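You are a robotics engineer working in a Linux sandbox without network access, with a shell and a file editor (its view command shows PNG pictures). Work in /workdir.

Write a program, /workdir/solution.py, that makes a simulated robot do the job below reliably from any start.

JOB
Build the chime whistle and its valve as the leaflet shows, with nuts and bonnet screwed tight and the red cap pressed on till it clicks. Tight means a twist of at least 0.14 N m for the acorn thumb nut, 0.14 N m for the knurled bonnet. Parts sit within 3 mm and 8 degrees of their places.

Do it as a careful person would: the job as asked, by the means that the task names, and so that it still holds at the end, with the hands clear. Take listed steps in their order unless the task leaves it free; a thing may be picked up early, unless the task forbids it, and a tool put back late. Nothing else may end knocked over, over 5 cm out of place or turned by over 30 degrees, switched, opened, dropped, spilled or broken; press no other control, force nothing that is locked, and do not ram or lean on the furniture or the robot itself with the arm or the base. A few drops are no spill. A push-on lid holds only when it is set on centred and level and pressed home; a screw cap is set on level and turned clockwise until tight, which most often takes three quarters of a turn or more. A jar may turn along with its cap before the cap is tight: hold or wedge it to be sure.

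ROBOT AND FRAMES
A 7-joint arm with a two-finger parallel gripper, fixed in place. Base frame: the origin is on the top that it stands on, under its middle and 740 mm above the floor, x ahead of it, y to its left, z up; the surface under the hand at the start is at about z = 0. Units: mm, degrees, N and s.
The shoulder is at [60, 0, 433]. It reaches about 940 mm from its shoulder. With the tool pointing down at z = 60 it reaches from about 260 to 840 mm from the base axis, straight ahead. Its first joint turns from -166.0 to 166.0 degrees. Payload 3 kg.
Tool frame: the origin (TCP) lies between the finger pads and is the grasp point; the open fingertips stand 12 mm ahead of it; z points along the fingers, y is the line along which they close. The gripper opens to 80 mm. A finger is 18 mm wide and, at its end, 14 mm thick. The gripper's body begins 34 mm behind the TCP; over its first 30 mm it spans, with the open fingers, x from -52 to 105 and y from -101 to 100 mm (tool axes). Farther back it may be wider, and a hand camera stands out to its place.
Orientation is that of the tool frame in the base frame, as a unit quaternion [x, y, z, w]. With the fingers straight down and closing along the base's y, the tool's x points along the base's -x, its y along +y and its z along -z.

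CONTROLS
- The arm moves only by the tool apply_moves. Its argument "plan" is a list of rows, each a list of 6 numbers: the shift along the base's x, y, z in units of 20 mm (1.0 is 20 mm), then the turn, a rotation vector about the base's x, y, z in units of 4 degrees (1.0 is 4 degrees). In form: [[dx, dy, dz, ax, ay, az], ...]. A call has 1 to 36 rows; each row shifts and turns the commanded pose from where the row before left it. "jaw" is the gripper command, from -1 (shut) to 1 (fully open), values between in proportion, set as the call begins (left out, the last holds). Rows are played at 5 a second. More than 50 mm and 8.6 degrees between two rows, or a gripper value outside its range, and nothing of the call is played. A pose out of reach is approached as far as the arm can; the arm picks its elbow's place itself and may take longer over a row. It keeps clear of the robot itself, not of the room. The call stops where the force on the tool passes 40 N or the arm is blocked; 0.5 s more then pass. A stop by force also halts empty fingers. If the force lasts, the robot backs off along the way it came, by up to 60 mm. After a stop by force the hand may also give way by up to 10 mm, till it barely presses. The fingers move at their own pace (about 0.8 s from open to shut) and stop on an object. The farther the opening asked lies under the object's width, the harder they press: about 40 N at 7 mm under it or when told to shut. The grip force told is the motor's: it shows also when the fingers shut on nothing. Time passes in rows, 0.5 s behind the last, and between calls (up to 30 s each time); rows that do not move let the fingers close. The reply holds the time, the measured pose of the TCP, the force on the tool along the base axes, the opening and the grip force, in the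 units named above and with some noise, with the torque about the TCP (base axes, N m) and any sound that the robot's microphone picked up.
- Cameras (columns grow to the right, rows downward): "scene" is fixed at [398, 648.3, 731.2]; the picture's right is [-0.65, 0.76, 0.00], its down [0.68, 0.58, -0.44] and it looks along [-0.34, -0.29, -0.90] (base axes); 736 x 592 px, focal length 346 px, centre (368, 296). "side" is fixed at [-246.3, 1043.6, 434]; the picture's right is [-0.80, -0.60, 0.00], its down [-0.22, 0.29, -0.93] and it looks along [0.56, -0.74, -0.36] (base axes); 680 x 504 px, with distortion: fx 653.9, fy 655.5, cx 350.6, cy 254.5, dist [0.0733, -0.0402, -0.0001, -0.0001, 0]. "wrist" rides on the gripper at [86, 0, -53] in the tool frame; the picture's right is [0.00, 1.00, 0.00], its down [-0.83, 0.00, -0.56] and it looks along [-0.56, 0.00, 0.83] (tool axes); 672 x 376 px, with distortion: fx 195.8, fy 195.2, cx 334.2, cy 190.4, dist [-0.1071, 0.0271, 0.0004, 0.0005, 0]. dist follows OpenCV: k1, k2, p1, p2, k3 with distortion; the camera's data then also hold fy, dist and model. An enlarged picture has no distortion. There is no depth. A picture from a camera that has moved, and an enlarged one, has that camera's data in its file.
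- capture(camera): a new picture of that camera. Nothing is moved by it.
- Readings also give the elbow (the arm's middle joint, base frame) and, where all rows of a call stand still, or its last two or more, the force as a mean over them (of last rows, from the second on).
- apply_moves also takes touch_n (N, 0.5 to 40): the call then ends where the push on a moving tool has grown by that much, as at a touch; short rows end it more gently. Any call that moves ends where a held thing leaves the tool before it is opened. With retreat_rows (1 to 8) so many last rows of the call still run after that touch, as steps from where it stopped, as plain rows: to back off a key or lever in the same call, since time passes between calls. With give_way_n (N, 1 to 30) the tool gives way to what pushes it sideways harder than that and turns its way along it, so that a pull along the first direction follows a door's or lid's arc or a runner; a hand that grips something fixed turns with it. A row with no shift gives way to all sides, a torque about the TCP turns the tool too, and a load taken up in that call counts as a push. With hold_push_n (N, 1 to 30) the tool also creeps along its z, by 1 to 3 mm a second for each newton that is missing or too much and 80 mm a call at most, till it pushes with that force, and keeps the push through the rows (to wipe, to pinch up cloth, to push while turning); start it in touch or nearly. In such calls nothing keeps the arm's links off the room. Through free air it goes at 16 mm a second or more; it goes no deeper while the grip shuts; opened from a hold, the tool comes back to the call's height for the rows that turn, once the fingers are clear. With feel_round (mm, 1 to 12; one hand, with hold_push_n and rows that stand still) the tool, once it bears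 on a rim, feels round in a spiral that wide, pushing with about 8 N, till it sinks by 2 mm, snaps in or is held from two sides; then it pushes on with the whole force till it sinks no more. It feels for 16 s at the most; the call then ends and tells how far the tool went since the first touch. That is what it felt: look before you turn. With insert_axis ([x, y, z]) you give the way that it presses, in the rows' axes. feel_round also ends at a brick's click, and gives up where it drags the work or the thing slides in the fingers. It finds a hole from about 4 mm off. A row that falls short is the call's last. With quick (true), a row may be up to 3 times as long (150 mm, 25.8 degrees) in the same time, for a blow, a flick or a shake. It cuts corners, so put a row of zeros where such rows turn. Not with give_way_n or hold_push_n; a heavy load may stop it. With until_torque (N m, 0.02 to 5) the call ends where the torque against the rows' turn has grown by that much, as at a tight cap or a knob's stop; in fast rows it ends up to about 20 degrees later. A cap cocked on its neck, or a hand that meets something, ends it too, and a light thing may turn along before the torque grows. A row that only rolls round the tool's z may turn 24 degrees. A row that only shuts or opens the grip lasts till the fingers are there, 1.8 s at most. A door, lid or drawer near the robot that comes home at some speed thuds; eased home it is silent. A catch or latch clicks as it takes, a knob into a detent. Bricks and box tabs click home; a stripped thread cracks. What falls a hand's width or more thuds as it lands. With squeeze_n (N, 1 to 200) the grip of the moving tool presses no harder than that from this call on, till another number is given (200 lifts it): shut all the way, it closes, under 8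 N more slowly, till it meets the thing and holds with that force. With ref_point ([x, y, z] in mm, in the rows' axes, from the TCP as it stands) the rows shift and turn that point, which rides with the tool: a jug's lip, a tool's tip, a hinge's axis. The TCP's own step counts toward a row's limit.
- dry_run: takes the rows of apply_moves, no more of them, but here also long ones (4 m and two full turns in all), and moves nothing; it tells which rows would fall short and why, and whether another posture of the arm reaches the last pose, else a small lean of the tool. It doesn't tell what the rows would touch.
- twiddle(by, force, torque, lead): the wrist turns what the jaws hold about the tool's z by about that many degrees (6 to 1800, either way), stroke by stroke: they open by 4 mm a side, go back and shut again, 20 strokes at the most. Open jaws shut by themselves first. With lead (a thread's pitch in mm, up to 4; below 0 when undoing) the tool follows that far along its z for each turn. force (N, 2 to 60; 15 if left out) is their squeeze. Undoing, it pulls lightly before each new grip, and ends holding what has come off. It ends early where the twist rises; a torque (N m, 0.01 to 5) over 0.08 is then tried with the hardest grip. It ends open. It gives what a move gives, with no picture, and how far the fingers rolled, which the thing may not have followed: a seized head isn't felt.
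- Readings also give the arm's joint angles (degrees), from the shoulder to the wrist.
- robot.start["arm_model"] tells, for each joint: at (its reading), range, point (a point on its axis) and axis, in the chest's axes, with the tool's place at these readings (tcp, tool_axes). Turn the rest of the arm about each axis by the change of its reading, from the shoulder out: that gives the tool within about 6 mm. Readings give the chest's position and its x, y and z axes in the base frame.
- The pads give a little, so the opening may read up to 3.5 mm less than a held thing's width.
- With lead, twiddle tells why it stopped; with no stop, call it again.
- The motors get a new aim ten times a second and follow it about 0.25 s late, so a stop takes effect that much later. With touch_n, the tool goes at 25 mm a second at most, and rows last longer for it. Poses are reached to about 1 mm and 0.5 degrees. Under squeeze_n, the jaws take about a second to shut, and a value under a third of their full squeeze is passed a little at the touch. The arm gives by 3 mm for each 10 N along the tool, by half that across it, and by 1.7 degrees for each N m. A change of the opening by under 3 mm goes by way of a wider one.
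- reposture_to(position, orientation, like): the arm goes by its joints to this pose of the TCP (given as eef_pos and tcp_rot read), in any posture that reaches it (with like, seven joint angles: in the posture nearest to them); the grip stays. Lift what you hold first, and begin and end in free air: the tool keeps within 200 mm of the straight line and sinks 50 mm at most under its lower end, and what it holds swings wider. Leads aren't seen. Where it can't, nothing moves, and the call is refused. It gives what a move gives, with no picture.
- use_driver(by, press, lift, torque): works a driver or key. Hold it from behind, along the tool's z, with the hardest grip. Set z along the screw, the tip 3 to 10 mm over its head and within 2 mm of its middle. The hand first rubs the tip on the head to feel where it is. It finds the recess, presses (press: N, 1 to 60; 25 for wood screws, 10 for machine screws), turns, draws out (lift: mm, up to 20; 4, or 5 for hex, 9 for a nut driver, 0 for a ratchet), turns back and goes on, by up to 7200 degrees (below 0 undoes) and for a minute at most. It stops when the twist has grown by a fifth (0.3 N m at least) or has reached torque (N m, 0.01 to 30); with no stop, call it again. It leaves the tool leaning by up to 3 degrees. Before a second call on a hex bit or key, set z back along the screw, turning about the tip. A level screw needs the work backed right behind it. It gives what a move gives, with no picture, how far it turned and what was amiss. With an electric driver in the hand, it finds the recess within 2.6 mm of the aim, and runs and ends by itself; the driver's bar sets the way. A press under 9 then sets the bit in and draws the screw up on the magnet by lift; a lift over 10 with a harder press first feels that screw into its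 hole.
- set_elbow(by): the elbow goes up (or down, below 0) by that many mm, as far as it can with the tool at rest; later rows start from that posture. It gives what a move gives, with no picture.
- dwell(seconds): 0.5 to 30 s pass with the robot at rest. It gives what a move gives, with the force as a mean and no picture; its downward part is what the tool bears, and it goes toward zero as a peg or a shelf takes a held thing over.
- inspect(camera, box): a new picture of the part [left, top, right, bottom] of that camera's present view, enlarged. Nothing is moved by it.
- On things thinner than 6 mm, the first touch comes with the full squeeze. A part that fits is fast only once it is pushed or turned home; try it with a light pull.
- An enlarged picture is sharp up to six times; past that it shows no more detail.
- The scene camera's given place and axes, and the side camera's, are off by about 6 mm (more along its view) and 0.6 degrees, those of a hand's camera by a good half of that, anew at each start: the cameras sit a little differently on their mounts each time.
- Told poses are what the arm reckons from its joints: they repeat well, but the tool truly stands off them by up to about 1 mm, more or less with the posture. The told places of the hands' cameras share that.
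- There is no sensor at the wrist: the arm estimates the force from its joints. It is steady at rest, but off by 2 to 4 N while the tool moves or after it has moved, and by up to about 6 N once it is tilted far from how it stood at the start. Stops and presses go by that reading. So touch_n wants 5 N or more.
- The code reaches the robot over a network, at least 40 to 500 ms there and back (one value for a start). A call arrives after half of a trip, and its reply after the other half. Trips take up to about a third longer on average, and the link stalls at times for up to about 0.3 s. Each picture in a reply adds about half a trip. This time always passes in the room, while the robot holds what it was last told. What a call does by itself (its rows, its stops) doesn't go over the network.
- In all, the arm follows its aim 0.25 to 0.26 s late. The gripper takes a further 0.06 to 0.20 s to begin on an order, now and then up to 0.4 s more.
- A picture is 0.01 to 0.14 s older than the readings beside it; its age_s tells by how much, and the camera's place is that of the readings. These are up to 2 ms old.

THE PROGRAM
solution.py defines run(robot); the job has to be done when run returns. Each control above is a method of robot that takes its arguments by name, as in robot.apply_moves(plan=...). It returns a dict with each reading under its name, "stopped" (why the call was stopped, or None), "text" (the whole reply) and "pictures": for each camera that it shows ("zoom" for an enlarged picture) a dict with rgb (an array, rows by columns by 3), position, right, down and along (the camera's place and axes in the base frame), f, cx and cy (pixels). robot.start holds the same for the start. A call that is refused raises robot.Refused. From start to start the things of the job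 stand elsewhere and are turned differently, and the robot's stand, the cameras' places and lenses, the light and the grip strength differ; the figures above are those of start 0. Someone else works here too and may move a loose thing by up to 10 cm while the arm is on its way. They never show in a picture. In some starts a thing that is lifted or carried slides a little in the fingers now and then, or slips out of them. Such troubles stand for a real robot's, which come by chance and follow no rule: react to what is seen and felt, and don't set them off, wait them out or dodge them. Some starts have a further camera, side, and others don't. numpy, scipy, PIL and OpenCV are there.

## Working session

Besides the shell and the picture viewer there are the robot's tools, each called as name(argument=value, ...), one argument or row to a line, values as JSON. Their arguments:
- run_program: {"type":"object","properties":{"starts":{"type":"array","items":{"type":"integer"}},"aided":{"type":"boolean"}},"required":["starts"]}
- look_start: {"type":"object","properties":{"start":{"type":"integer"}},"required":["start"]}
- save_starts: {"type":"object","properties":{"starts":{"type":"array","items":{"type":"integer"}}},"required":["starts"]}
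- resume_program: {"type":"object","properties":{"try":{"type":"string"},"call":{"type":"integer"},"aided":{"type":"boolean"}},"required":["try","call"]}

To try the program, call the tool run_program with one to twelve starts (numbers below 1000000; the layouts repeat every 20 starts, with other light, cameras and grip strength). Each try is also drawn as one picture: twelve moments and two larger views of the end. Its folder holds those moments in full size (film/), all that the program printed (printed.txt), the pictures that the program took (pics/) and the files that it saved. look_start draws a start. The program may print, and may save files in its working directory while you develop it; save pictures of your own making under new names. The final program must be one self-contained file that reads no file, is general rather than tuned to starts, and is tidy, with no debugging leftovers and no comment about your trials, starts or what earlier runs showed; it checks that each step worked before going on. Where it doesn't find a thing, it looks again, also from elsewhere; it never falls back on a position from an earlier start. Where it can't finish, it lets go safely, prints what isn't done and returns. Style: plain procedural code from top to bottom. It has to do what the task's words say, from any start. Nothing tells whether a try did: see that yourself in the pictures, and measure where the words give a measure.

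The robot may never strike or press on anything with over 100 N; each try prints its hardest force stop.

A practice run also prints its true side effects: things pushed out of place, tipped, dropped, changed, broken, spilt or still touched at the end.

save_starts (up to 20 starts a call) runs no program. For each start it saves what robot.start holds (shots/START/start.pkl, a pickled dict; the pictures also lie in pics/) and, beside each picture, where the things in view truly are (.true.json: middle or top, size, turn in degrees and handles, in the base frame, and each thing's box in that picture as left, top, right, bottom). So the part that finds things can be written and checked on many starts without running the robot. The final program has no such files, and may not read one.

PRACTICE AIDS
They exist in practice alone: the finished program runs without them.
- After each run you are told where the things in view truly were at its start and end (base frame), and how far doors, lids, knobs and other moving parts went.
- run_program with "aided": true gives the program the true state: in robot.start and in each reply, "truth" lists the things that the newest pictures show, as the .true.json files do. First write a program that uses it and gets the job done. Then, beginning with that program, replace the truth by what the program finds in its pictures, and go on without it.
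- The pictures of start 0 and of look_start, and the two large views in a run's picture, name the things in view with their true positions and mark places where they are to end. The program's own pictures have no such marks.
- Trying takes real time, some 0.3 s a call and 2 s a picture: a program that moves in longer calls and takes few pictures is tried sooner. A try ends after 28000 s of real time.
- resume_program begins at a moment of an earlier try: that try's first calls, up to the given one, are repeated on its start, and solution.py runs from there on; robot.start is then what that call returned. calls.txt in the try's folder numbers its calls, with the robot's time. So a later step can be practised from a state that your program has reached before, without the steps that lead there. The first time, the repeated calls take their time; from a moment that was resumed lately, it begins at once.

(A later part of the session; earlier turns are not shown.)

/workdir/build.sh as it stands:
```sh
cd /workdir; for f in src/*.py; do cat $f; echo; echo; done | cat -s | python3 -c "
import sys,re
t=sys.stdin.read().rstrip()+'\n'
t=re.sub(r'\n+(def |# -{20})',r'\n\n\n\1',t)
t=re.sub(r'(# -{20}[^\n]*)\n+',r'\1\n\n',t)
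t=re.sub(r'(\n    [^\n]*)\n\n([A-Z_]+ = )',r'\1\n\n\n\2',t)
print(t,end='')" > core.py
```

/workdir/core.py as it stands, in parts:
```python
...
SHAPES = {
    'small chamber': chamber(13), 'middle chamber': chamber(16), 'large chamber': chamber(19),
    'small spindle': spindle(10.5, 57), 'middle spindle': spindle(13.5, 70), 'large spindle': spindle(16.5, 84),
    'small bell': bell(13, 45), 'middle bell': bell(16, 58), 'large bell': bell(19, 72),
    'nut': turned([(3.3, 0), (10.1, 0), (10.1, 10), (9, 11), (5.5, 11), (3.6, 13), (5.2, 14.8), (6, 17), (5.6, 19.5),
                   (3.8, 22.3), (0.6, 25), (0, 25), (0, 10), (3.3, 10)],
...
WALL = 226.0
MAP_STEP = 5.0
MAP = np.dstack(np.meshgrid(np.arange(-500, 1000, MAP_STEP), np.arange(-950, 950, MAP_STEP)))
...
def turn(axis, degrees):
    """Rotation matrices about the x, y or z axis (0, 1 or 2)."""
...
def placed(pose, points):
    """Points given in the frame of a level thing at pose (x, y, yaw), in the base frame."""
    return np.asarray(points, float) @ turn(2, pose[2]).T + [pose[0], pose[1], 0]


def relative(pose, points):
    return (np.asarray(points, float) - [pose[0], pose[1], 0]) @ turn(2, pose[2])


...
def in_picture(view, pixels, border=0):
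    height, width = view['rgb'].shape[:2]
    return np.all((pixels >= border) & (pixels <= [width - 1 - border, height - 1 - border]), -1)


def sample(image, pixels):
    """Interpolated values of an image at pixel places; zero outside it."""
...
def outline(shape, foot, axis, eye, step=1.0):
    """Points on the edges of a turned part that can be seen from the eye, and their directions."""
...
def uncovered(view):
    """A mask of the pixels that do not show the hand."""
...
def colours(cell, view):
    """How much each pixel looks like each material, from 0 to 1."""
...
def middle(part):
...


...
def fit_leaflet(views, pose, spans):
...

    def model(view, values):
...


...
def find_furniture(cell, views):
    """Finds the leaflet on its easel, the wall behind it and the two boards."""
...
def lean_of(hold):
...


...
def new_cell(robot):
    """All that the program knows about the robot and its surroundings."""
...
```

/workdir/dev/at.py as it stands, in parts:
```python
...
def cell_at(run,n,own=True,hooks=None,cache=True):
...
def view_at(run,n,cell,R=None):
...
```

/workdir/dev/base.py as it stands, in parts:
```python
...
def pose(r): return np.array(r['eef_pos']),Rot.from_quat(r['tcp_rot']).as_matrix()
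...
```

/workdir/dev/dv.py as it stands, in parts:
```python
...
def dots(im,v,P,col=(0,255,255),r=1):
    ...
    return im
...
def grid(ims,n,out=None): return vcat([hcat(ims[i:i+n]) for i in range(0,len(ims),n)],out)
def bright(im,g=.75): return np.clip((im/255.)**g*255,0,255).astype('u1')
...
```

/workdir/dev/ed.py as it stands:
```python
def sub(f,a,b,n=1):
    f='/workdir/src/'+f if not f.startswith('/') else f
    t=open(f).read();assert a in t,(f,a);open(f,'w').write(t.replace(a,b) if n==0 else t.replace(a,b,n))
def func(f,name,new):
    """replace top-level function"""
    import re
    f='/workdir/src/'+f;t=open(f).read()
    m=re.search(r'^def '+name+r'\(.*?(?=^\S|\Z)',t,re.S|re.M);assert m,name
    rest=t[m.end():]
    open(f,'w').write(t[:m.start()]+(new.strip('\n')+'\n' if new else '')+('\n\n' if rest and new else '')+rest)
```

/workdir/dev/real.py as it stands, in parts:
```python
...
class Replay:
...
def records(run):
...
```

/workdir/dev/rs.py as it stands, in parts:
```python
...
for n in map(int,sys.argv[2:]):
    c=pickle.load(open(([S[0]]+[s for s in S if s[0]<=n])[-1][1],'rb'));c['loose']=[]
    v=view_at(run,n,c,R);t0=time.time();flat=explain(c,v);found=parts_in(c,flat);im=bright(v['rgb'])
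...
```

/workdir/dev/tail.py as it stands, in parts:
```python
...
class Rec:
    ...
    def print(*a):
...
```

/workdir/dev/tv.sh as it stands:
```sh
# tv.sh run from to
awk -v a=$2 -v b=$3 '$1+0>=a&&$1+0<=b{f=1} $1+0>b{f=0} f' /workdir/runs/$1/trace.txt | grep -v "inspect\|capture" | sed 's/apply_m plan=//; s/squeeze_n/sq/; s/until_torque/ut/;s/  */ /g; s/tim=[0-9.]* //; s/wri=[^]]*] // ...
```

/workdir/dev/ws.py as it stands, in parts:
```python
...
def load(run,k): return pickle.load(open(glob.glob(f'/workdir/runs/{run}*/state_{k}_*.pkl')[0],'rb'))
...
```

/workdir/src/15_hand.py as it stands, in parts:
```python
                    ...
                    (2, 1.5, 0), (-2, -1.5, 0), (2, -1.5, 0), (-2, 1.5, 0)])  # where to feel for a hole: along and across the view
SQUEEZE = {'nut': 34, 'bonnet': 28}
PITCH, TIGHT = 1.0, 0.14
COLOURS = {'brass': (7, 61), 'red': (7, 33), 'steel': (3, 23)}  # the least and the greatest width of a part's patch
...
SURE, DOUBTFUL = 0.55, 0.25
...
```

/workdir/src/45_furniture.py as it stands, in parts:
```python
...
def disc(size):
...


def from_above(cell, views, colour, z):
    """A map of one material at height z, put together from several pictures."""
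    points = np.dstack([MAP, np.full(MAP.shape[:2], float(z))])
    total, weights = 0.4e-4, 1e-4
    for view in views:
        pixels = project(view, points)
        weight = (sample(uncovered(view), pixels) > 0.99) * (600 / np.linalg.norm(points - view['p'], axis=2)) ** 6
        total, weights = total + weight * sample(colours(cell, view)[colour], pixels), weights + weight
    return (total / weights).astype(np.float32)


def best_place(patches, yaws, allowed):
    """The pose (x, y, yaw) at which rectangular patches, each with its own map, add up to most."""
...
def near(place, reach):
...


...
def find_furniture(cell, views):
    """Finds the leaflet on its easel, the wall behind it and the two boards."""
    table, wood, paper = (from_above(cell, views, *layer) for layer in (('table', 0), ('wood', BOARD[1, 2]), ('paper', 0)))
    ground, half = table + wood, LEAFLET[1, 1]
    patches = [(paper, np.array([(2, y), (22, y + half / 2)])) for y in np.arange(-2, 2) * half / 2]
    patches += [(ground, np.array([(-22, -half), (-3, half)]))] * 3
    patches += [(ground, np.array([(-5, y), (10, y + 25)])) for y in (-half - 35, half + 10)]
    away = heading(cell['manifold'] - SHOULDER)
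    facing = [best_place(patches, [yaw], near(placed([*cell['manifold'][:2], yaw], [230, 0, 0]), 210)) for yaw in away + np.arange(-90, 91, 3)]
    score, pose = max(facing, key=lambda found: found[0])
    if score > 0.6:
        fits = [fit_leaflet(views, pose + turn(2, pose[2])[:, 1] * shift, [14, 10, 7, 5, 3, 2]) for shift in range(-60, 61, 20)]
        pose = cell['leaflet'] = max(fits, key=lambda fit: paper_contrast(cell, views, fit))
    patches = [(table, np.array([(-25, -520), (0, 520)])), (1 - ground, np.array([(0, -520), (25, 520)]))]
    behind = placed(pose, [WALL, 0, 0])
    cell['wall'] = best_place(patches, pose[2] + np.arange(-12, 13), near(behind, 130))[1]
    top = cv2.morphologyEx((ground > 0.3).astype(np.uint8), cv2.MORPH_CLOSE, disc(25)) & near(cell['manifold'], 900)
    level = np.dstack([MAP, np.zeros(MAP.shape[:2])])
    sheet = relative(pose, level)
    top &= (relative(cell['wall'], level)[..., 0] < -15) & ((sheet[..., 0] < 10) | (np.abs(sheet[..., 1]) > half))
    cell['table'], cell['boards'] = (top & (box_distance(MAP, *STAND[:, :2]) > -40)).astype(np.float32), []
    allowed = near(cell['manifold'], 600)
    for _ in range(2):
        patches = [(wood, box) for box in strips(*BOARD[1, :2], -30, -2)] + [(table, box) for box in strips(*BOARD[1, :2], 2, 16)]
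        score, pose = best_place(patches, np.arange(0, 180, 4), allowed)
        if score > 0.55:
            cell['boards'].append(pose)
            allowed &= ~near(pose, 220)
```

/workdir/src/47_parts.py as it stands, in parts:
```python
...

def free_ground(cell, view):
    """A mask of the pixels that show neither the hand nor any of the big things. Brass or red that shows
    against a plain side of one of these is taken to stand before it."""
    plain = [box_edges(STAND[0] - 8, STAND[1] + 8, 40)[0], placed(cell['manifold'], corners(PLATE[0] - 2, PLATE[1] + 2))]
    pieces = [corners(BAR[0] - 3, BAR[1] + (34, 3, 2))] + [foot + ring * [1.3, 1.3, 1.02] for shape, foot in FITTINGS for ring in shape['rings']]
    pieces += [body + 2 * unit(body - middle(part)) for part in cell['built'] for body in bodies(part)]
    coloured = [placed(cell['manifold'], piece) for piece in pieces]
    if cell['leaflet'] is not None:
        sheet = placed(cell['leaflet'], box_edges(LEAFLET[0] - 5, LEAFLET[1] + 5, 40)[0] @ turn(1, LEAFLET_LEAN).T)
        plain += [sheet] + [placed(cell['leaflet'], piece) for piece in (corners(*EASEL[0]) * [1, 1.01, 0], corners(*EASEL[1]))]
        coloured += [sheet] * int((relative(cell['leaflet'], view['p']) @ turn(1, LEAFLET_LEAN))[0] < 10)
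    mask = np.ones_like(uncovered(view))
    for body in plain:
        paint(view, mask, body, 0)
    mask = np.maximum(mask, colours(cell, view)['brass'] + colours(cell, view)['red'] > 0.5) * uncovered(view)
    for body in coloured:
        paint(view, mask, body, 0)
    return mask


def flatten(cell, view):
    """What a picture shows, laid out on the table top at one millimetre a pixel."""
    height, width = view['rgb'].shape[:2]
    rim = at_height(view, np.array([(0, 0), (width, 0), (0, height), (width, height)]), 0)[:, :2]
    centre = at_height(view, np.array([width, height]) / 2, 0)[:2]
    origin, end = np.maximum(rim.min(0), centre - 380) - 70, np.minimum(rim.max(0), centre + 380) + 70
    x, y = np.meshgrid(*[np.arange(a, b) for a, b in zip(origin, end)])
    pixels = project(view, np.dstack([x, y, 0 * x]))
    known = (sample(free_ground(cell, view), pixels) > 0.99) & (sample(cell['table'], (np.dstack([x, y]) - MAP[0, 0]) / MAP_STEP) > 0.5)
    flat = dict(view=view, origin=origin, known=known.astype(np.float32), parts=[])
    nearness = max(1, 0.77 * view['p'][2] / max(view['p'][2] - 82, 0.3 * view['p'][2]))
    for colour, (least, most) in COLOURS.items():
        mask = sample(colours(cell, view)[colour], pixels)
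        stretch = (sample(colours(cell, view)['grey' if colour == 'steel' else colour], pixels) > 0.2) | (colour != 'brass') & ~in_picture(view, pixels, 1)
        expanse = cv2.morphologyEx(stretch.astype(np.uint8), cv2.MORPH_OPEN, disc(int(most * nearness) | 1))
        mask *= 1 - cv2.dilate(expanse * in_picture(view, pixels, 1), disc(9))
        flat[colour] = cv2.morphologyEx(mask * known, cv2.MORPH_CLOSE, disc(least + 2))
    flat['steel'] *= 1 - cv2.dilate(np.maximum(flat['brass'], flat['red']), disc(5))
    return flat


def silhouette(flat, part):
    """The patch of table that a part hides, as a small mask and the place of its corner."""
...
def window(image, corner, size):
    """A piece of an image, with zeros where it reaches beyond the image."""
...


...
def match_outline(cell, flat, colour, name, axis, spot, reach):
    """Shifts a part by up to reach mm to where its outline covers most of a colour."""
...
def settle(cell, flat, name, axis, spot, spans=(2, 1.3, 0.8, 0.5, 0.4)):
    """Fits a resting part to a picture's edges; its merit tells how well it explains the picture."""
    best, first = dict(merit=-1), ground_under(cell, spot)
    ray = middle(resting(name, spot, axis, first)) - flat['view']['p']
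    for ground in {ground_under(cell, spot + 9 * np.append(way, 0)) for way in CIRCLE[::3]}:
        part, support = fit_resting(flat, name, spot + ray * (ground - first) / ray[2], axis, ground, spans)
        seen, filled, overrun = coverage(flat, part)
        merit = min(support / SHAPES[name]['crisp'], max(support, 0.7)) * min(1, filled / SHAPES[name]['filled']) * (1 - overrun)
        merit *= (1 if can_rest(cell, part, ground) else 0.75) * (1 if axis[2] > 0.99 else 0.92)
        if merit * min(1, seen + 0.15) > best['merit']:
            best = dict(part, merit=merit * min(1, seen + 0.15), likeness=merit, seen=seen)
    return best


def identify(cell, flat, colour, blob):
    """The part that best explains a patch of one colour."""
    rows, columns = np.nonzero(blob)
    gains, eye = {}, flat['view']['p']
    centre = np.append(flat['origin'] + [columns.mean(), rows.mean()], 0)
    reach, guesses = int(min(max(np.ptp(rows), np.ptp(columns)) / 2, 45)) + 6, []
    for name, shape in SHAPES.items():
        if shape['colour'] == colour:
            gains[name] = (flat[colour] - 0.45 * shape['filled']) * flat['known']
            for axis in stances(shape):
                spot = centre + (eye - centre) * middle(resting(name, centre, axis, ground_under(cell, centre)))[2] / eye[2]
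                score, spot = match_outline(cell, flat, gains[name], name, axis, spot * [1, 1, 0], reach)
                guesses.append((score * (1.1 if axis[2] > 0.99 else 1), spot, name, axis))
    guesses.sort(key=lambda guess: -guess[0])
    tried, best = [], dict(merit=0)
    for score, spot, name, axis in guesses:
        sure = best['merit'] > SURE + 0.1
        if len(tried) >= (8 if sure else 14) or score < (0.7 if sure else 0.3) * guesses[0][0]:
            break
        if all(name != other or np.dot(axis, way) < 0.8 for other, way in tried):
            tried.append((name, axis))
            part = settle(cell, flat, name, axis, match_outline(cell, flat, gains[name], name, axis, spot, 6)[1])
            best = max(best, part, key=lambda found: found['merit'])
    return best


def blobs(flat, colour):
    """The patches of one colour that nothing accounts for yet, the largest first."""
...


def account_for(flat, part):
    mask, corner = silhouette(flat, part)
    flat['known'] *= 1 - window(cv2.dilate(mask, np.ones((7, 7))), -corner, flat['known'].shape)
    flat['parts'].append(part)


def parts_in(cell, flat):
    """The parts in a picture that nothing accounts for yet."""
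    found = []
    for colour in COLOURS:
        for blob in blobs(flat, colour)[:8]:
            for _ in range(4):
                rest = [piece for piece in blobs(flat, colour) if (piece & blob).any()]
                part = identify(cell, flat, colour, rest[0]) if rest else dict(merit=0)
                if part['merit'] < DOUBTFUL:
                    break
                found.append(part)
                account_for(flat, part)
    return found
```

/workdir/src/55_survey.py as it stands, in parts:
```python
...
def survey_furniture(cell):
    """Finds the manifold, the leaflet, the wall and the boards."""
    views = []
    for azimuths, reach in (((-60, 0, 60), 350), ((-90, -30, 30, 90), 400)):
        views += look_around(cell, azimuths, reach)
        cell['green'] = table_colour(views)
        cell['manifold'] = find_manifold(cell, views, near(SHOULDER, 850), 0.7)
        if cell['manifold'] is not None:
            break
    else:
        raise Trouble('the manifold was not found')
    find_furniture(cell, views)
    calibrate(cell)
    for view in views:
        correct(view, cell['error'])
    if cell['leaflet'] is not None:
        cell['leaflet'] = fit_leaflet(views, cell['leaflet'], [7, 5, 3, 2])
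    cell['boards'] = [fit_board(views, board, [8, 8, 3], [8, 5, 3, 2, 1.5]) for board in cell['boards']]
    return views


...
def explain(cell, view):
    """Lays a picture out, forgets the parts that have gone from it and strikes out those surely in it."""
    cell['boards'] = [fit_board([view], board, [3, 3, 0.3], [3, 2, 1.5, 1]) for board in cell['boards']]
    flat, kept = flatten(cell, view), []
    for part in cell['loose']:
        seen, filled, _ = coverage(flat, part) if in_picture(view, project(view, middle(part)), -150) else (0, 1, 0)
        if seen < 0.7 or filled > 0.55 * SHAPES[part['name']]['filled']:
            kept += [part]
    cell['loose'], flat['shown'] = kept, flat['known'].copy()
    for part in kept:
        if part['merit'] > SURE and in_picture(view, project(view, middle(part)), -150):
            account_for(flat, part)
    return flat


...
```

View /tmp/a.png

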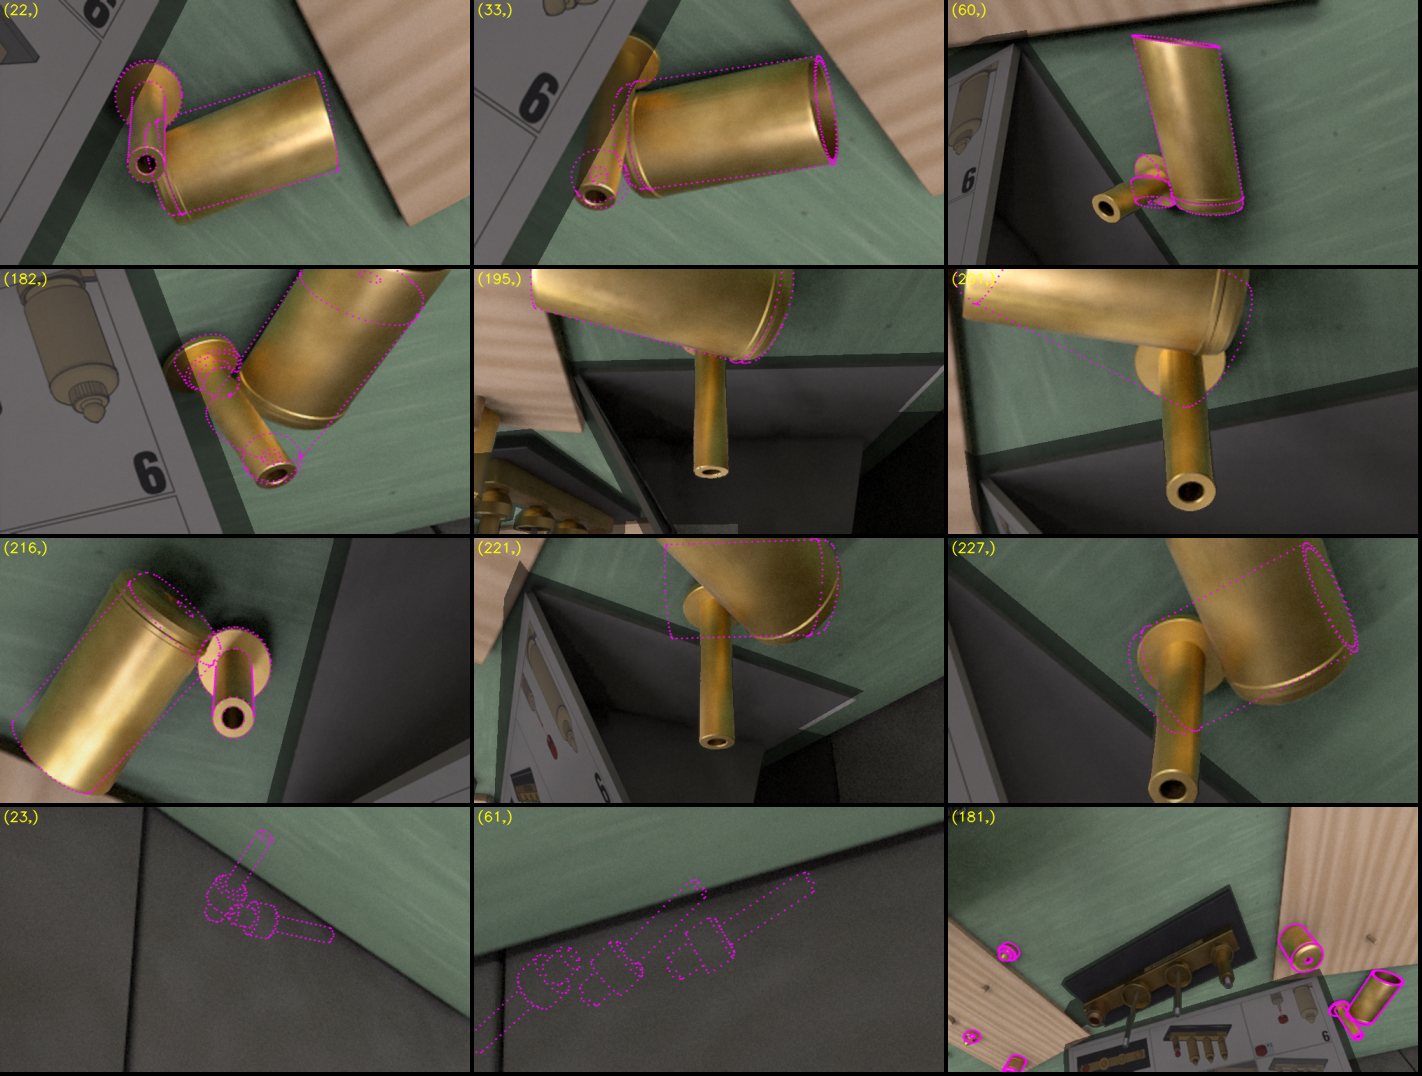

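```bash
cd /workdir && cat > /tmp/e.py <<'E'
from ed import *
sub('47_parts.py',"""    known = (sample(free_ground(cell, view), pixels) > 0.99) & (sample(cell['table'], (np.dstack([x, y]) - MAP[0, 0]) / MAP_STEP) > 0.5)
""","""    table, around = (on_map(layer, np.dstack([x, y])) > 0.5 for layer in (cell['table'], cv2.dilate(cell['table'], disc(41))))
    known = (sample(free_ground(cell, view), pixels) > 0.99) & (table | around & (sample(tinted(cell, view), pixels) > 0.99))
""")
sub('47_parts.py',"colours(cell, view)['brass'] + colours(cell, view)['red'] > 0.5) * uncovered(view)","tinted(cell, view)) * uncovered(view)")
sub('47_parts.py',"def free_ground(","""def tinted(cell, view):
    return (colours(cell, view)['brass'] + colours(cell, view)['red'] > 0.5).astype(np.float32)


def free_ground(""")
sub('45_furniture.py',"def from_above(","""def on_map(layer, spots):
    return sample(layer, (spots[..., :2] - MAP[0, 0]) / MAP_STEP)


def from_above(""")
sub('47_parts.py',"(1 if axis[2] > 0.99 else 0.92)\n","(1 if axis[2] > 0.99 else 0.92)\n        merit *= 0.4 + 0.6 * on_map(cell['table'], middle(part))\n")
sub('47_parts.py',"""    tried, best = [], dict(merit=0)
    for score, spot, name, axis in guesses:
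        sure = best['merit'] > SURE + 0.1
        if len(tried) >= (8 if sure else 14) or score < (0.7 if sure else 0.3) * guesses[0][0]:
            break
        if all(name != other or np.dot(axis, way) < 0.8 for other, way in tried):
            tried.append((name, axis))
            part = settle(cell, flat, name, axis, match_outline(cell, flat, gains[name], name, axis, spot, 6)[1])
            best = max(best, part, key=lambda found: found['merit'])
    return best
""","""    tried, fits = [], []
    for score, spot, name, axis in guesses:
        sure = any(fit['merit'] > SURE + 0.1 for fit in fits)
        if len(tried) >= (8 if sure else 14) or score < (0.7 if sure else 0.3) * guesses[0][0]:
            break
        if all(name != other or np.dot(axis, way) < 0.8 for other, way in tried):
            tried.append((name, axis))
            fits.append(settle(cell, flat, name, axis, match_outline(cell, flat, gains[name], name, axis, spot, 6)[1]))
    fits.sort(key=lambda fit: -fit['merit'])
    if fits and DOUBTFUL - 0.1 < fits[0]['merit'] < SURE + 0.1:
        fits += [settle(cell, flat, fit['name'], turn(2, angle) @ fit['axis'], middle(fit) * [1, 1, 0], WIDE_SPANS)
                 for fit in fits[:3] for angle in (0, -9, 9)[:1 if abs(fit['axis'][2]) > 0.99 else 3]]
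    return max(fits, key=lambda fit: fit['merit'], default=dict(merit=0))
""")
sub('15_hand.py',"SQUEEZE =","WIDE_SPANS = (5, 3.5, 2.5, 1.7, 1.2, 0.8, 0.5, 0.4)\nSQUEEZE =")
func('47_parts.py','account_for','''
def account_for(flat, part):
    mask, corner = silhouette(flat, part)
    flat['known'] = flat['known'] * (1 - window(cv2.dilate(mask, np.ones((7, 7))), -corner, flat['known'].shape))
    flat['parts'] = flat['parts'] + [part]
''')
func('47_parts.py','parts_in','''
def parts_in(cell, flat):
    """The parts in a picture that nothing accounts for yet."""
    found, before = [], dict(flat)
    for colour in COLOURS:
        for blob in blobs(flat, colour)[:8]:
            for _ in range(4):
                rest = [piece for piece in blobs(flat, colour) if (piece & blob).any()]
                part = identify(cell, flat, colour, rest[0]) if rest else dict(merit=0)
                if part['merit'] < DOUBTFUL:
                    break
                found.append(part)
                account_for(flat, part)
    for k, part in enumerate(found):
        alone, later = dict(before), [other for other in found[k + 1:] if np.linalg.norm(middle(other) - middle(part)) < 90]
        if later and part['merit'] < SURE + 0.15:
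            for other in found[:k] + later:
                account_for(alone, other)
            found[k] = max(part, settle(cell, alone, part['name'], part['axis'], middle(part) * [1, 1, 0]), key=lambda fit: fit['merit'])
    return found
''')
sub('55_survey.py',"kept, flat['known'].copy()","kept, flat['known']")
sub('/workdir/dev/rs.py',"c['loose']=[]","c['loose']=[];c['table']*=relative(c['wall'],np.dstack([MAP,0*MAP[...,0]]))[...,0]<-15")
E
dev/py /tmp/e.py; sh build.sh; dev/py dev/rs.py 026_start206 22 33 60 182 195 201 216 221 227 23 61 181
```

```text
22 2.7 [('large bell', 515, 478, 19, 'L', 0.35, 0.89), ('middle spindle', 529, 441, 35, '', 0.44, 0.39)]
33 3.0 [('large bell', 514, 478, 19, 'L', 0.35, 0.98), ('nut', 583, 479, 8, 'L', 0.34, 0.6)]
60 2.4 [('large bell', 517, 482, 19, 'L', 0.72, 0.91), ('middle spindle', 529, 441, 35, '', 0.54, 0.68)]
182 3.9 [('large bell', 529, 474, 20, 'L', 0.35, 0.84), ('nut', 532, 444, 13, '', 0.33, 0.64), ('nut', 598, 471, 8, 'L', 0.27, 0.35)]
195 3.7 []
201 2.3 [('large bell', 515, 479, 19, 'L', 0.3, 0.51), ('small spindle', 528, 430, 29, '', 0.64, 0.68)]
216 1.8 [('large bell', 517, 481, 19, 'L', 0.67, 0.97), ('middle spindle', 529, 440, 35, '', 0.87, 0.88)]
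221 2.9 [('middle bell', 533, 461, 16, 'L', 0.31, 0.96), ('middle spindle', 530, 440, 35, '', 0.52, 0.52)]
227 2.2 [('large bell', 512, 483, 19, 'L', 0.36, 0.55), ('middle spindle', 529, 440, 35, '', 0.74, 0.78)]
23 0.9 [('plunger', 683, 616, 6, 'L', 0.36, 0.75)]
61 0.7 [('plunger', 684, 585, 6, 'L', 0.3, 0.5)]
181 6.4 [('large bell', 517, 479, 20, 'L', 0.54, 0.94), ('middle spindle', 530, 440, 35, '', 0.46, 0.66), ('middle bell', 387, 381, 39, '', 0.47, 0.99), ('bonnet', 448, -114, 27, '', 0.69, 0.73), ('nut', 369, -130, 18, 'L', 0.55, 1.0), ('nut', 279, 35, 13, '', 0.6, 1.0)]
```

View /tmp/a.png

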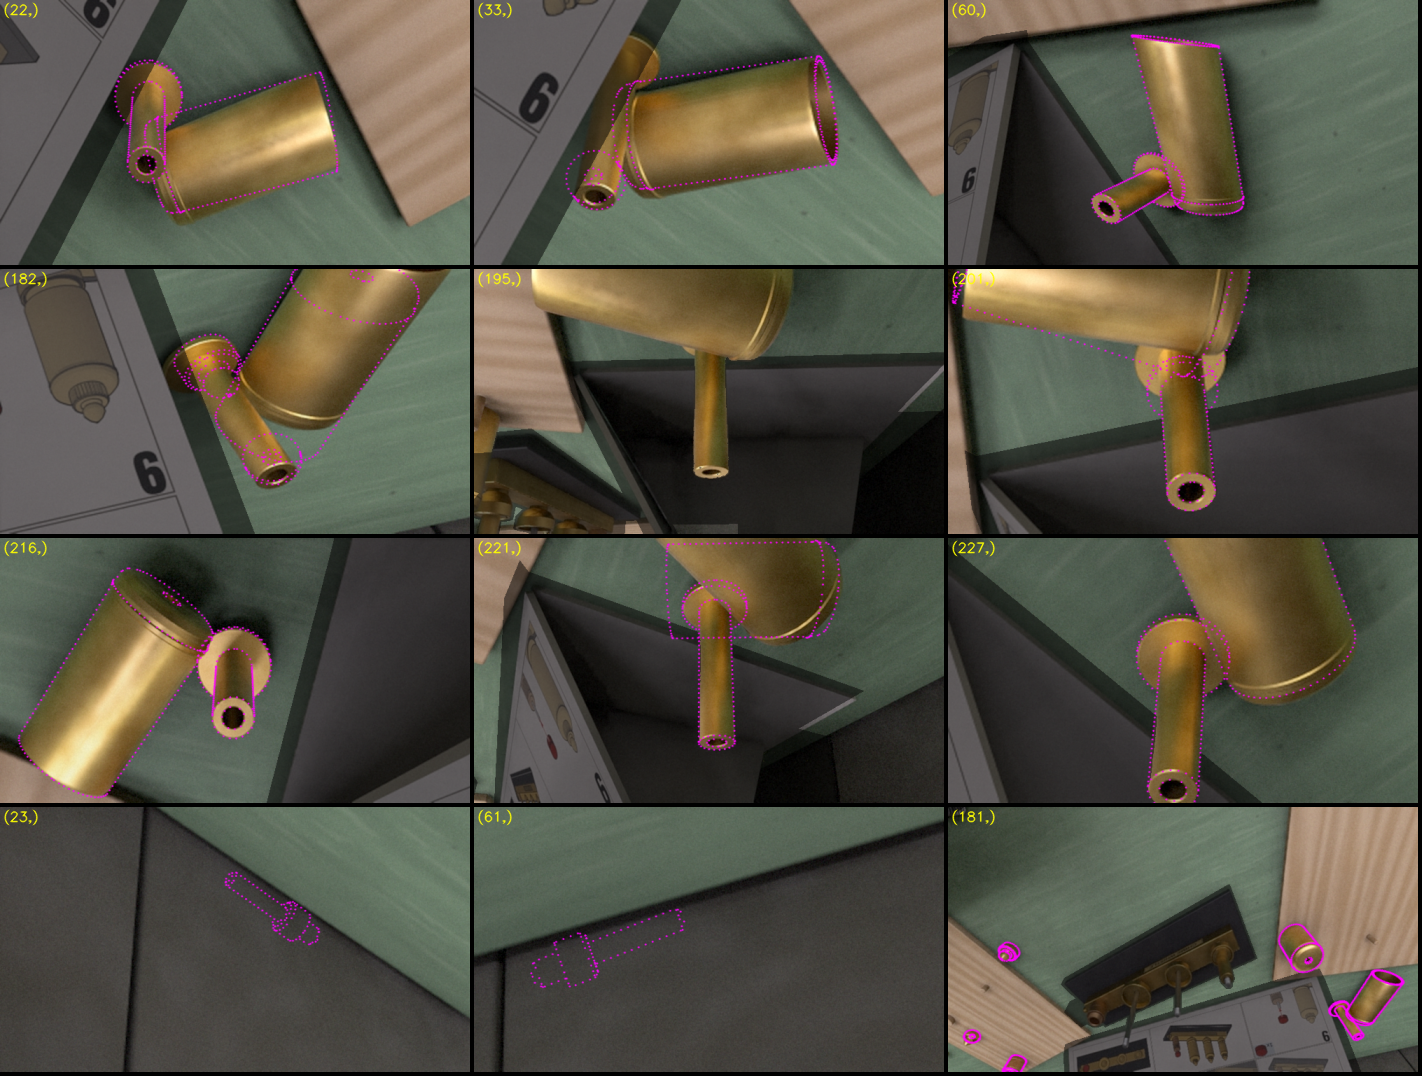

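```bash
cd /workdir && cat > /tmp/e.py <<'E'
from ed import *
sub('47_parts.py',"""        stretch = (sample(colours(cell, view)['grey' if colour == 'steel' else colour], pixels) > 0.2) | (colour != 'brass') & ~in_picture(view, pixels, 1)
""","""        stretch = (foreign if colour == 'steel' else mask > 0.2) | (colour != 'brass') & ~in_picture(view, pixels, 1)
""")
sub('47_parts.py',"    for colour, (least, most) in COLOURS.items():\n","    foreign = cv2.blur(sample(colours(cell, view)['table'] + colours(cell, view)['wood'], pixels), (3, 3)) < 0.75\n    for colour, (least, most) in COLOURS.items():\n")
sub('55_survey.py',"""    if cell['leaflet'] is not None:
        cell['leaflet'] = fit_leaflet(views, cell['leaflet'], [7, 5, 3, 2])
""","""    find_furniture(cell, views)
""")
E
dev/py /tmp/e.py; sh build.sh; dev/py dev/rs.py 026_start206 23 61 62 | cut -c1-200
cat > /tmp/q.py <<'E'
from at import *
for d in sorted(glob.glob('runs/02[3-6]*')):
    run=os.path.basename(d);rb=Replay(run,400);cell=core.new_cell(rb);old=pickle.load(open(sorted(glob.glob(d+'/state_*'))[0],'rb'))
    core.travel=lambda *a,**k:None
    R=records(run);t0=time.time()
    vs=[view_at(run,n,old,R) for n,r in enumerate(R[:12]) if r[0]=='capture'][:3]
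    c=dict(old,leaflet=None);find_furniture(c,vs)
    print(run,old['leaflet'].round(1),c['leaflet'].round(1),'wall rel',relative(c['leaflet'],c['wall'])[0].round(),(c['wall'][2]-c['leaflet'][2]).round(1),'old',relative(c['leaflet'],old['wall'])[0].round(),(old['wall'][2]-c['leaflet'][2]).round(1),round(time.time()-t0,1),len(c['boards']))
E
dev/py /tmp/q.py
```

```text
23 0.2 []
61 0.1 []
62 0.1 []
023_start100 [457.5 294.3   0.9] [455.9 302.3   0.3] wall rel 234.0 -1.0 old 229.0 -0.4 2.9 2
023_start101 [ 461.6 -187.4  -45. ] [ 463.9 -179.8  -44.8] wall rel 227.0 0.0 old 227.0 -0.6 2.5 2
023_start111 [ 460.3 -187.9  -44.9] [ 463.3 -180.5  -44.8] wall rel 223.0 0.0 old 230.0 -0.1 2.5 2
023_start113 [ 458.9 -392.7   -0.2] [ 456.  -400.4   -0.1] wall rel 234.0 1.0 old 234.0 0.3 2.4 2
024_start100 [458.1 293.7   0.8] [456.4 301.9   0.2] wall rel 233.0 -1.0 old 228.0 -0.3 2.9 2
024_start102 [ 532.3 -117.5  -44.5] [ 535.3 -109.8  -44.8] wall rel 226.0 0.0 old 226.0 0.1 3.0 2
024_start108 [462.8 352.    1.1] [458.7 376.3   1.5] wall rel 223.0 -2.0 old 227.0 -2.4 2.5 2
024_start111 [ 460.4 -188.   -44.9] [ 463.2 -180.5  -44.8] wall rel 224.0 0.0 old 231.0 -0.1 2.8 2
025_start102 [ 532.4 -117.2  -44.4] [ 535.3 -109.5  -44.8] wall rel 226.0 0.0 old 226.0 0.0 3.8 2
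025_start108 [462.4 353.    1.2] [458.2 377.1   1.6] wall rel 223.0 -2.0 old 227.0 -2.5 2.5 2
025_start111 [ 459.8 -188.2  -45. ] [ 462.9 -180.9  -45. ] wall rel 224.0 0.0 old 231.0 0.0 2.7 2
025_start120 [457.9 291.5   0.9] [456.5 299.8   0.1] wall rel 233.0 -1.0 old 233.0 -0.1 2.5 2
026_start203 [455.  301.2   0.2] [455.  301.1   0.2] wall rel 225.0 0.0 old 230.0 -0.8 2.8 2
026_start204 [ 538.3 -112.5  -44.8] [ 538.3 -112.5  -44.8] wall rel 222.0 0.0 old 222.0 -0.6 2.8 2
026_start205 [ 412.6 -461.9  -91.2] [ 412.8 -461.9  -91.3] wall rel 226.0 1.0 old 226.0 0.8 2.5 2
026_start206 [456.1 199.    0. ] [456.1 199.    0. ] wall rel 239.0 -2.0 old 234.0 -1.6 2.5 2
```

```bash
cd /workdir && cat > /tmp/e.py <<'E'
from ed import *
sub('45_furniture.py',"""    behind = placed(pose, [WALL, 0, 0])
    cell['wall'] = best_place(patches, pose[2] + np.arange(-12, 13), near(behind, 130))[1]
""","""    behind = np.append(placed(pose, [WALL, 0, 0])[:2], pose[2])
    wall = best_place(patches, pose[2] + np.arange(-12, 13), near(behind, 130))[1]
    cell['wall'] = behind if abs(relative(wall, behind)[0]) < 20 and abs(wall[2] - pose[2]) < 4 else wall
""")
E
dev/py /tmp/e.py; sh build.sh; sed -n '/104 /,/^265/p' runs/026_start204/trace.txt | grep "##" ; W=170 sh dev/tv.sh 026_start204 232 275; grep -h "TEXT" runs/026_start203/trace.txt | cut -c1-150 | sort | uniq -c | sort -rn | head -20
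```

```text
## large chamber: the large chamber slipped out of the fingers
## large chamber: done
## small spindle: done
## middle spindle: done
## large spindle: done
## small bell: done
## middle bell: the middle bell slipped out of the fingers
## middle bell: the middle bell does not go on
232 1x[0. 0. 0. 0. 0. 0.] jaw=-1.0 -> eef=[808.4 232.6 19.4] for=[0.1 0.0 0.8] ope=31.1 joi=[15.3 81.5 3.7 48.5 -5.0 43.4 -177.6]
234 3x[ 0. 0. 65. 0. 0. 0.] -> eef=[808.0 232.6 83.9] for=[-0.6 -0.1 -0.5] ope=31.1 joi=[16.3 70.0 1.5 60.1 -1.9 43.3 -178.5]
235 4x[ -0.3 -0.4 115. 0. 0. 0. ] -> eef=[807.5 232.7 199.4] for=[-0.3 -0.3 -1.4] ope=31.1 joi=[15.3 55.9 2.9 68.3 -3.0 49.3 -178.0]
236 repostu -> eef=[681.4 173.4 203.8] for=[0.3 -0.3 0.6] ope=31.1 joi=[16.9 32.1 -1.1 111.0 -4.0 30.4 -170.3]
237 repostu -> eef=[484.5 100.1 200.0] for=[-1.0 -0.7 2.5] ope=0.0 joi=[14.8 8.1 -2.0 153.7 -5.6 11.3 -162.1]
 TEXT heard: thud | stopped: the held thing left the tool
## middle bell: the middle bell slipped out of the fingers
238 1x[0. 0. 0. 0. 0. 0.] jaw=1.0 -> eef=[484.5 100.2 199.8] for=[-1.5 -1.3 1.6] ope=79.9 joi=[14.8 8.1 -2.0 153.7 -5.6 11.4 -162.1]
239 repostu -> eef=[464.7 33.1 285.1] for=[0.8 -0.3 -0.5] ope=79.9 joi=[9.0 -10.4 -6.1 156.2 15.5 31.7 -83.3]
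242 repostu -> eef=[560.9 64.4 201.8] for=[1.0 -0.7 1.0] ope=79.9 joi=[28.7 17.1 -19.6 138.0 5.1 23.7 -0.7]
243 repostu -> eef=[651.8 118.2 132.5] for=[-0.8 -1.5 0.8] ope=79.9 joi=[52.0 45.0 -36.4 119.9 -1.8 15.2 79.4]
244 4x[ 0. -0. -40. 0. 0. 0.] jaw=0.0 -> eef=[651.8 117.4 92.6] for=[1.4 -1.7 1.7] ope=39.9 joi=[49.7 50.5 -33.8 117.5 -0.5 12.2 80.1]
246 3x[ 7.5 -9.7 -47.8 0.2 0.2 -0.1] -> eef=[659.6 107.9 44.4] for=[1.5 -3.1 2.0] ope=39.9 joi=[45.4 57.5 -30.5 112.3 0.8 9.9 79.9]
247 6x[ 2.2 -2.8 -15.6 0. 0. 0. ] touch_n=10 -> eef=[662.1 105.5 29.3] for=[2.4 -0.2 1.2] ope=39.9 joi=[44.3 59.8 -29.7 110.5 1.1 9.1 80.0]
248 1x[0. 0. 0. 0. 0. 0.] jaw=-1.0 -> eef=[662.1 105.5 29.3] for=[2.3 -0.6 1.3] ope=30.7 joi=[44.3 59.8 -29.7 110.5 1.1 9.1 80.0]
250 3x[-9. 11.5 63.3 0. 0. 0. ] -> eef=[652.2 117.1 92.4] for=[1.6 -0.8 1.2] ope=30.7 joi=[49.3 50.4 -33.4 117.2 0.3 12.6 79.2]
251 4x[ -0.6 0.3 106.8 0. 0. 0. ] -> eef=[652.1 117.5 199.5] for=[0.9 -3.2 -0.7] ope=30.7 joi=[56.3 36.3 -41.6 122.4 -3.4 21.5 77.0]
252 repostu -> eef=[401.4 36.6 240.7] for=[0.5 -3.0 -1.4] ope=30.7 joi=[21.8 19.3 1.6 131.9 -30.2 89.1 -14.9]
253 3x[ 0. 0. -0. 0. 0. 0.] -> eef=[401.3 36.6 240.8] for=[0.1 -2.8 -1.5] ope=30.7 joi=[21.8 19.3 1.6 131.9 -30.2 89.1 -14.9]
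255 4x[ 0. 0. -40. 0. 0. 0.] -> eef=[400.9 36.3 200.5] for=[1.6 -2.4 1.2] ope=30.7 joi=[21.6 25.0 1.4 130.9 -30.7 85.0 -12.6]
258 3x[-36. -54.4 -0.2 -0.9 0.6 0. ] -> eef=[364.9 -18.0 200.7] for=[3.3 -2.2 1.9] ope=30.7 joi=[18.9 20.2 -1.1 140.6 -35.2 80.3 -12.3]
259 7x[ 0. 0. -77.1 0. 0. 0. ] -> eef=[364.9 -18.2 123.5] for=[0.4 -3.0 2.2] ope=30.7 joi=[18.7 33.4 -1.6 136.0 -36.7 73.1 -7.7]
260 4x[ 0. 0. -14.4 0. 0. 0. ] touch_n=12 -> eef=[364.6 -17.6 119.7] for=[2.1 -1.4 0.6] ope=30.7 joi=[18.7 34.0 -1.6 135.7 -36.8 72.8 -7.5]
 TEXT stopped in row 3: the force on the tool changed by as much as was asked
261 3x[-0.9 -1.3 3.7 0. 0. 0. ] -> eef=[364.4 -19.4 123.2] for=[1.7 -3.8 0.3] ope=30.7 joi=[18.6 33.4 -1.7 136.1 -36.9 73.0 -7.7]
## middle bell: the middle bell does not go on
263 2x[ 0. 0. 20. 0. 0. 0.] -> eef=[363.8 -18.9 143.9] for=[2.3 -3.8 0.7] ope=30.7 joi=[18.6 29.8 -1.5 137.7 -36.4 74.7 -8.7]
264 6x[ 0. 0. 75.9 0. 0. 0. ] -> eef=[363.8 -19.1 219.3] for=[0.9 -2.8 -0.1] ope=30.7 joi=[18.9 17.0 -0.9 141.6 -35.0 82.3 -13.6]
265 repostu -> eef=[282.6 -24.2 216.2] for=[0.5 -0.6 0.9] ope=30.7 joi=[-13.1 9.8 -1.2 149.6 10.1 78.5 2.2]
266 repostu -> eef=[341.4 -88.8 245.8] for=[-0.5 2.8 1.6] ope=30.7 joi=[-41.2 2.8 -5.6 157.5 55.2 74.9 17.8]
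267 3x[ 0. -0. -0. 0. 0. 0.] -> eef=[341.0 -88.6 245.7] for=[0.3 2.7 0.7] ope=30.7 joi=[-41.2 2.7 -5.6 157.5 55.1 74.9 17.7]
269 4x[ 0. 0. -40. 0. 0. 0.] -> eef=[341.1 -88.1 205.7] for=[0.1 3.4 1.2] ope=30.7 joi=[-45.3 11.0 -0.7 155.5 57.4 71.1 12.5]
272 3x[21.3 62.6 0.2 0. 0. 0. ] -> eef=[361.8 -25.4 205.5] for=[0.0 0.7 1.2] ope=30.7 joi=[-39.4 8.7 5.2 159.8 68.7 67.1 12.3]
273 7x[ 0. 0. -81.2 0. 0. 0. ] -> eef=[361.7 -25.5 124.6] for=[1.1 3.5 1.4] ope=30.7 joi=[-38.8 27.1 5.2 152.5 73.4 62.0 1.3]
274 4x[ 0. 0. -14.4 0. 0. 0. ] touch_n=12 -> eef=[362.1 -26.3 118.8] for=[-0.8 2.2 0.9] ope=30.7 joi=[-38.7 28.4 5.1 151.8 73.5 61.8 0.7]
 TEXT stopped in row 3: the force on the tool changed by as much as was asked
275 3x[0.5 1.5 5.7 0. 0. 0. ] -> eef=[362.2 -24.2 124.0] for=[1.1 2.6 1.5] ope=30.7 joi=[-38.6 27.1 5.3 152.5 73.6 61.9 1.2]
    203     TEXT stops so far: 2, the hardest at 40 N
    100     TEXT stops so far: 1, the hardest at 40 N
      2     TEXT stops so far: 2, the hardest at 40 N | stopped in row 3: the torque grew by the amount asked; the commanded pose is now the measured one
      2     TEXT stops so far: 2, the hardest at 40 N | stopped in row 3: the force on the tool changed by as much as was asked; the commanded pose now lies o
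      2     TEXT stops so far: 1, the hardest at 40 N | stopped in row 2: the torque grew by the amount asked; the commanded pose is now the measured one
      1     TEXT stops so far: 2, the hardest at 40 N | stopped in row 6: the torque grew by the amount asked; the commanded pose is now the measured one
      1     TEXT stops so far: 2, the hardest at 40 N | stopped in row 4: the force on the tool passed its limit at 40 N (the readings are from after the stop
      1     TEXT stops so far: 2, the hardest at 40 N | stopped in row 2: the torque grew by the amount asked; the commanded pose is now the measured one
      1     TEXT stops so far: 1, the hardest at 40 N | stopped in row 8: the force on the tool passed its limit at 40 N (the readings are from after the stop
      1     TEXT stops so far: 1, the hardest at 40 N | stopped in row 4: the torque grew by the amount asked; the commanded pose is now the measured one
      1     TEXT stops so far: 1, the hardest at 40 N | stopped in row 3: the torque grew by the amount asked; the commanded pose is now the measured one
      1     TEXT stopped in row 3: the force on the tool changed by as much as was asked; the commanded pose now lies on the row's line, as far along as the t
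      1     TEXT heard: snap | stops so far: 2, the hardest at 40 N | stopped in row 11: the force on the tool changed by as much as was asked; the commanded 
```

```bash
cd /workdir && W=150 sh dev/tv.sh 026_start204 275 312 | sed 's/joi=.*//'; cat > /tmp/q.py <<'E'
from at import *
run='026_start204';R=records(run);ims=[]
def hooks(m,rb):
    fh=m.find_held
    def f(cell,view,exp,pit):
        h=fh(cell,view,exp,pit);p,T,_=view['tool']
        if rb.n>240:
            print(rb.n,pit,h['support'].round(2),(h['foot']-exp['foot']).round(1),round(lean_of(h),1),round(lean_of(exp),1),h['pivot'],h['axis'].round(2))
            if len(pit)<2: ims.append(txt(cv2.resize(dots(bright(view['rgb']),view,outline(SHAPES[h['name']],p+T@h['foot'],T@h['axis'],view['p'])[0][::2],(255,0,255)),None,fx=.7,fy=.7),(rb.n,)))
        return h
    m.find_held=f
cell_at(run,312,hooks=hooks);grid(ims[:12],3,'/tmp/a.png')
E
dev/py /tmp/q.py
```

```text
275 3x[0.5 1.5 5.7 0. 0. 0. ] -> eef=[362.2 -24.2 124.0] for=[1.1 2.6 1.5] ope=30.7 
277 4x[ 0. 0. -14.4 0. 0. 0. ] touch_n=12 -> eef=[362.5 -24.3 120.8] for=[-0.2 2.8 2.7] ope=30.7 
 TEXT stopped in row 3: the force on the tool changed by as much as was asked
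278 3x[-1. -3. 3.7 0. 0. 0. ] -> eef=[361.3 -27.0 124.2] for=[-1.1 1.5 1.7] ope=30.7 
280 4x[ 0. 0. -14.4 0. 0. 0. ] touch_n=12 -> eef=[361.3 -26.9 109.5] for=[2.4 1.2 2.8] ope=30.7 
281 1x[0. 0. 0. 0. 0. 0.] jaw=0.0 -> eef=[361.3 -26.9 109.6] for=[1.6 1.7 3.2] ope=39.6 
282 2x[ 0. 0. 20. 0. 0. 0.] -> eef=[361.5 -27.0 129.9] for=[1.3 2.9 1.8] ope=39.6 
283 5x[ 0. 0. 48.2 0. 0. 0. ] -> eef=[361.3 -27.3 178.0] for=[0.1 2.4 1.4] ope=39.6 
## middle bell: done
285 2x[-0.3 0. 39.7 0. 0. 0. ] -> eef=[361.0 -27.1 217.6] for=[0.9 4.5 2.0] ope=39.6 
286 repostu -> eef=[433.4 70.8 149.1] for=[0.1 0.8 1.2] ope=39.6 
287 repostu -> eef=[501.5 379.9 195.0] for=[0.3 -0.2 -1.1] ope=39.6 
288 6x[ 0. 0. -106.6 0. 0. 0. ] jaw=0.35 -> eef=[501.5 379.8 88.2] for=[0.5 -1.5 2.0] ope=53.6 
290 3x[ 6.6 -8.6 -47. 0.8 0.6 0.4] -> eef=[508.3 371.0 41.1] for=[0.2 -0.5 1.0] ope=53.6 
291 6x[ 2.1 -2.9 -15.6 0. 0. 0. ] touch_n=10 -> eef=[509.9 368.3 25.6] for=[1.2 -2.1 1.5] ope=53.6 
292 1x[0. 0. 0. 0. 0. 0.] jaw=-1.0 -> eef=[509.9 368.4 25.6] for=[1.4 -1.4 0.6] ope=36.5 
294 3x[-8.4 11.9 63.3 0. 0. 0. ] -> eef=[502.1 381.0 89.5] for=[1.8 -2.9 -0.9] ope=36.5 
295 4x[ 0.3 0.8 117. 0. 0. 0. ] -> eef=[501.9 381.7 207.3] for=[1.1 -2.7 -1.0] ope=36.5 
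296 repostu -> eef=[480.1 118.5 176.2] for=[0.5 -1.7 -0.4] ope=36.5 
297 repostu -> eef=[385.6 -56.9 250.8] for=[1.2 -1.1 -0.2] ope=36.5 
298 3x[ 0. 0. -0. 0. 0. 0.] -> eef=[385.2 -56.8 249.6] for=[1.5 -0.8 -0.5] ope=36.5 
300 3x[0. 0. 0. 0. 0. 0.] -> eef=[385.2 -56.7 249.6] for=[1.9 -0.9 -0.6] ope=36.5 
303 2x[39.2 8.2 -0.2 0. -0.2 -0. ] -> eef=[424.4 -48.5 249.4] for=[-0.9 -0.2 0.8] ope=36.5 
304 9x[ 0. 0. -113.6 0. 0. 0. ] -> eef=[424.5 -48.7 136.3] for=[0.4 -0.6 -0.7] ope=36.5 
305 4x[ 0. 0. -14. 0. 0. 0.] touch_n=12 -> eef=[424.5 -48.4 122.3] for=[-0.6 0.1 -0.2] ope=36.5 
306 1x[0. 0. 0. 0. 0. 0.] jaw=0.15 -> eef=[424.6 -48.4 122.4] for=[-0.8 -0.6 0.3] ope=46.5 
307 2x[ 0. 0. 20. 0. 0. 0.] -> eef=[424.7 -48.5 142.2] for=[0.4 0.5 2.4] ope=46.5 
308 5x[ 0. 0. 49.5 0. 0. 0. ] -> eef=[424.5 -48.6 191.4] for=[0.4 -2.2 1.4] ope=46.5 
## large bell: done
310 2x[-0.1 -0. 39.8 0. 0. 0. ] -> eef=[424.3 -48.3 232.3] for=[1.2 -1.1 1.2] ope=46.5 
311 repostu -> eef=[246.1 -117.2 194.8] for=[0.2 0.9 1.2] ope=46.5 
312 6x[ -36.2 22.8 -105.9 0. 0. 0. ] jaw=-0.3 -> eef=[210.3 -94.3 89.3] for=[-0.8 -0.6 1.3] ope=28.6 Traceback (most recent call last):
  File "/tmp/q.py", line 12, in <module>
    cell_at(run,312,hooks=hooks);grid(ims[:12],3,'/tmp/a.png')
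                                 ~~~~^^^^^^^^^^^^^^^^^^^^^^^^^
  File "/workdir/dev/dv.py", line 12, in grid
    def grid(ims,n,out=None): return vcat([hcat(ims[i:i+n]) for i in range(0,len(ims),n)],out)
                                     ~~~~^^^^^^^^^^^^^^^^^^^^^^^^^^^^^^^^^^^^^^^^^^^^^^^^^^^^^
  File "/workdir/dev/rect.py", line 21, in vcat
    W=max(i.shape[1] for i in ims)
ValueError: max() iterable argument is empty
```

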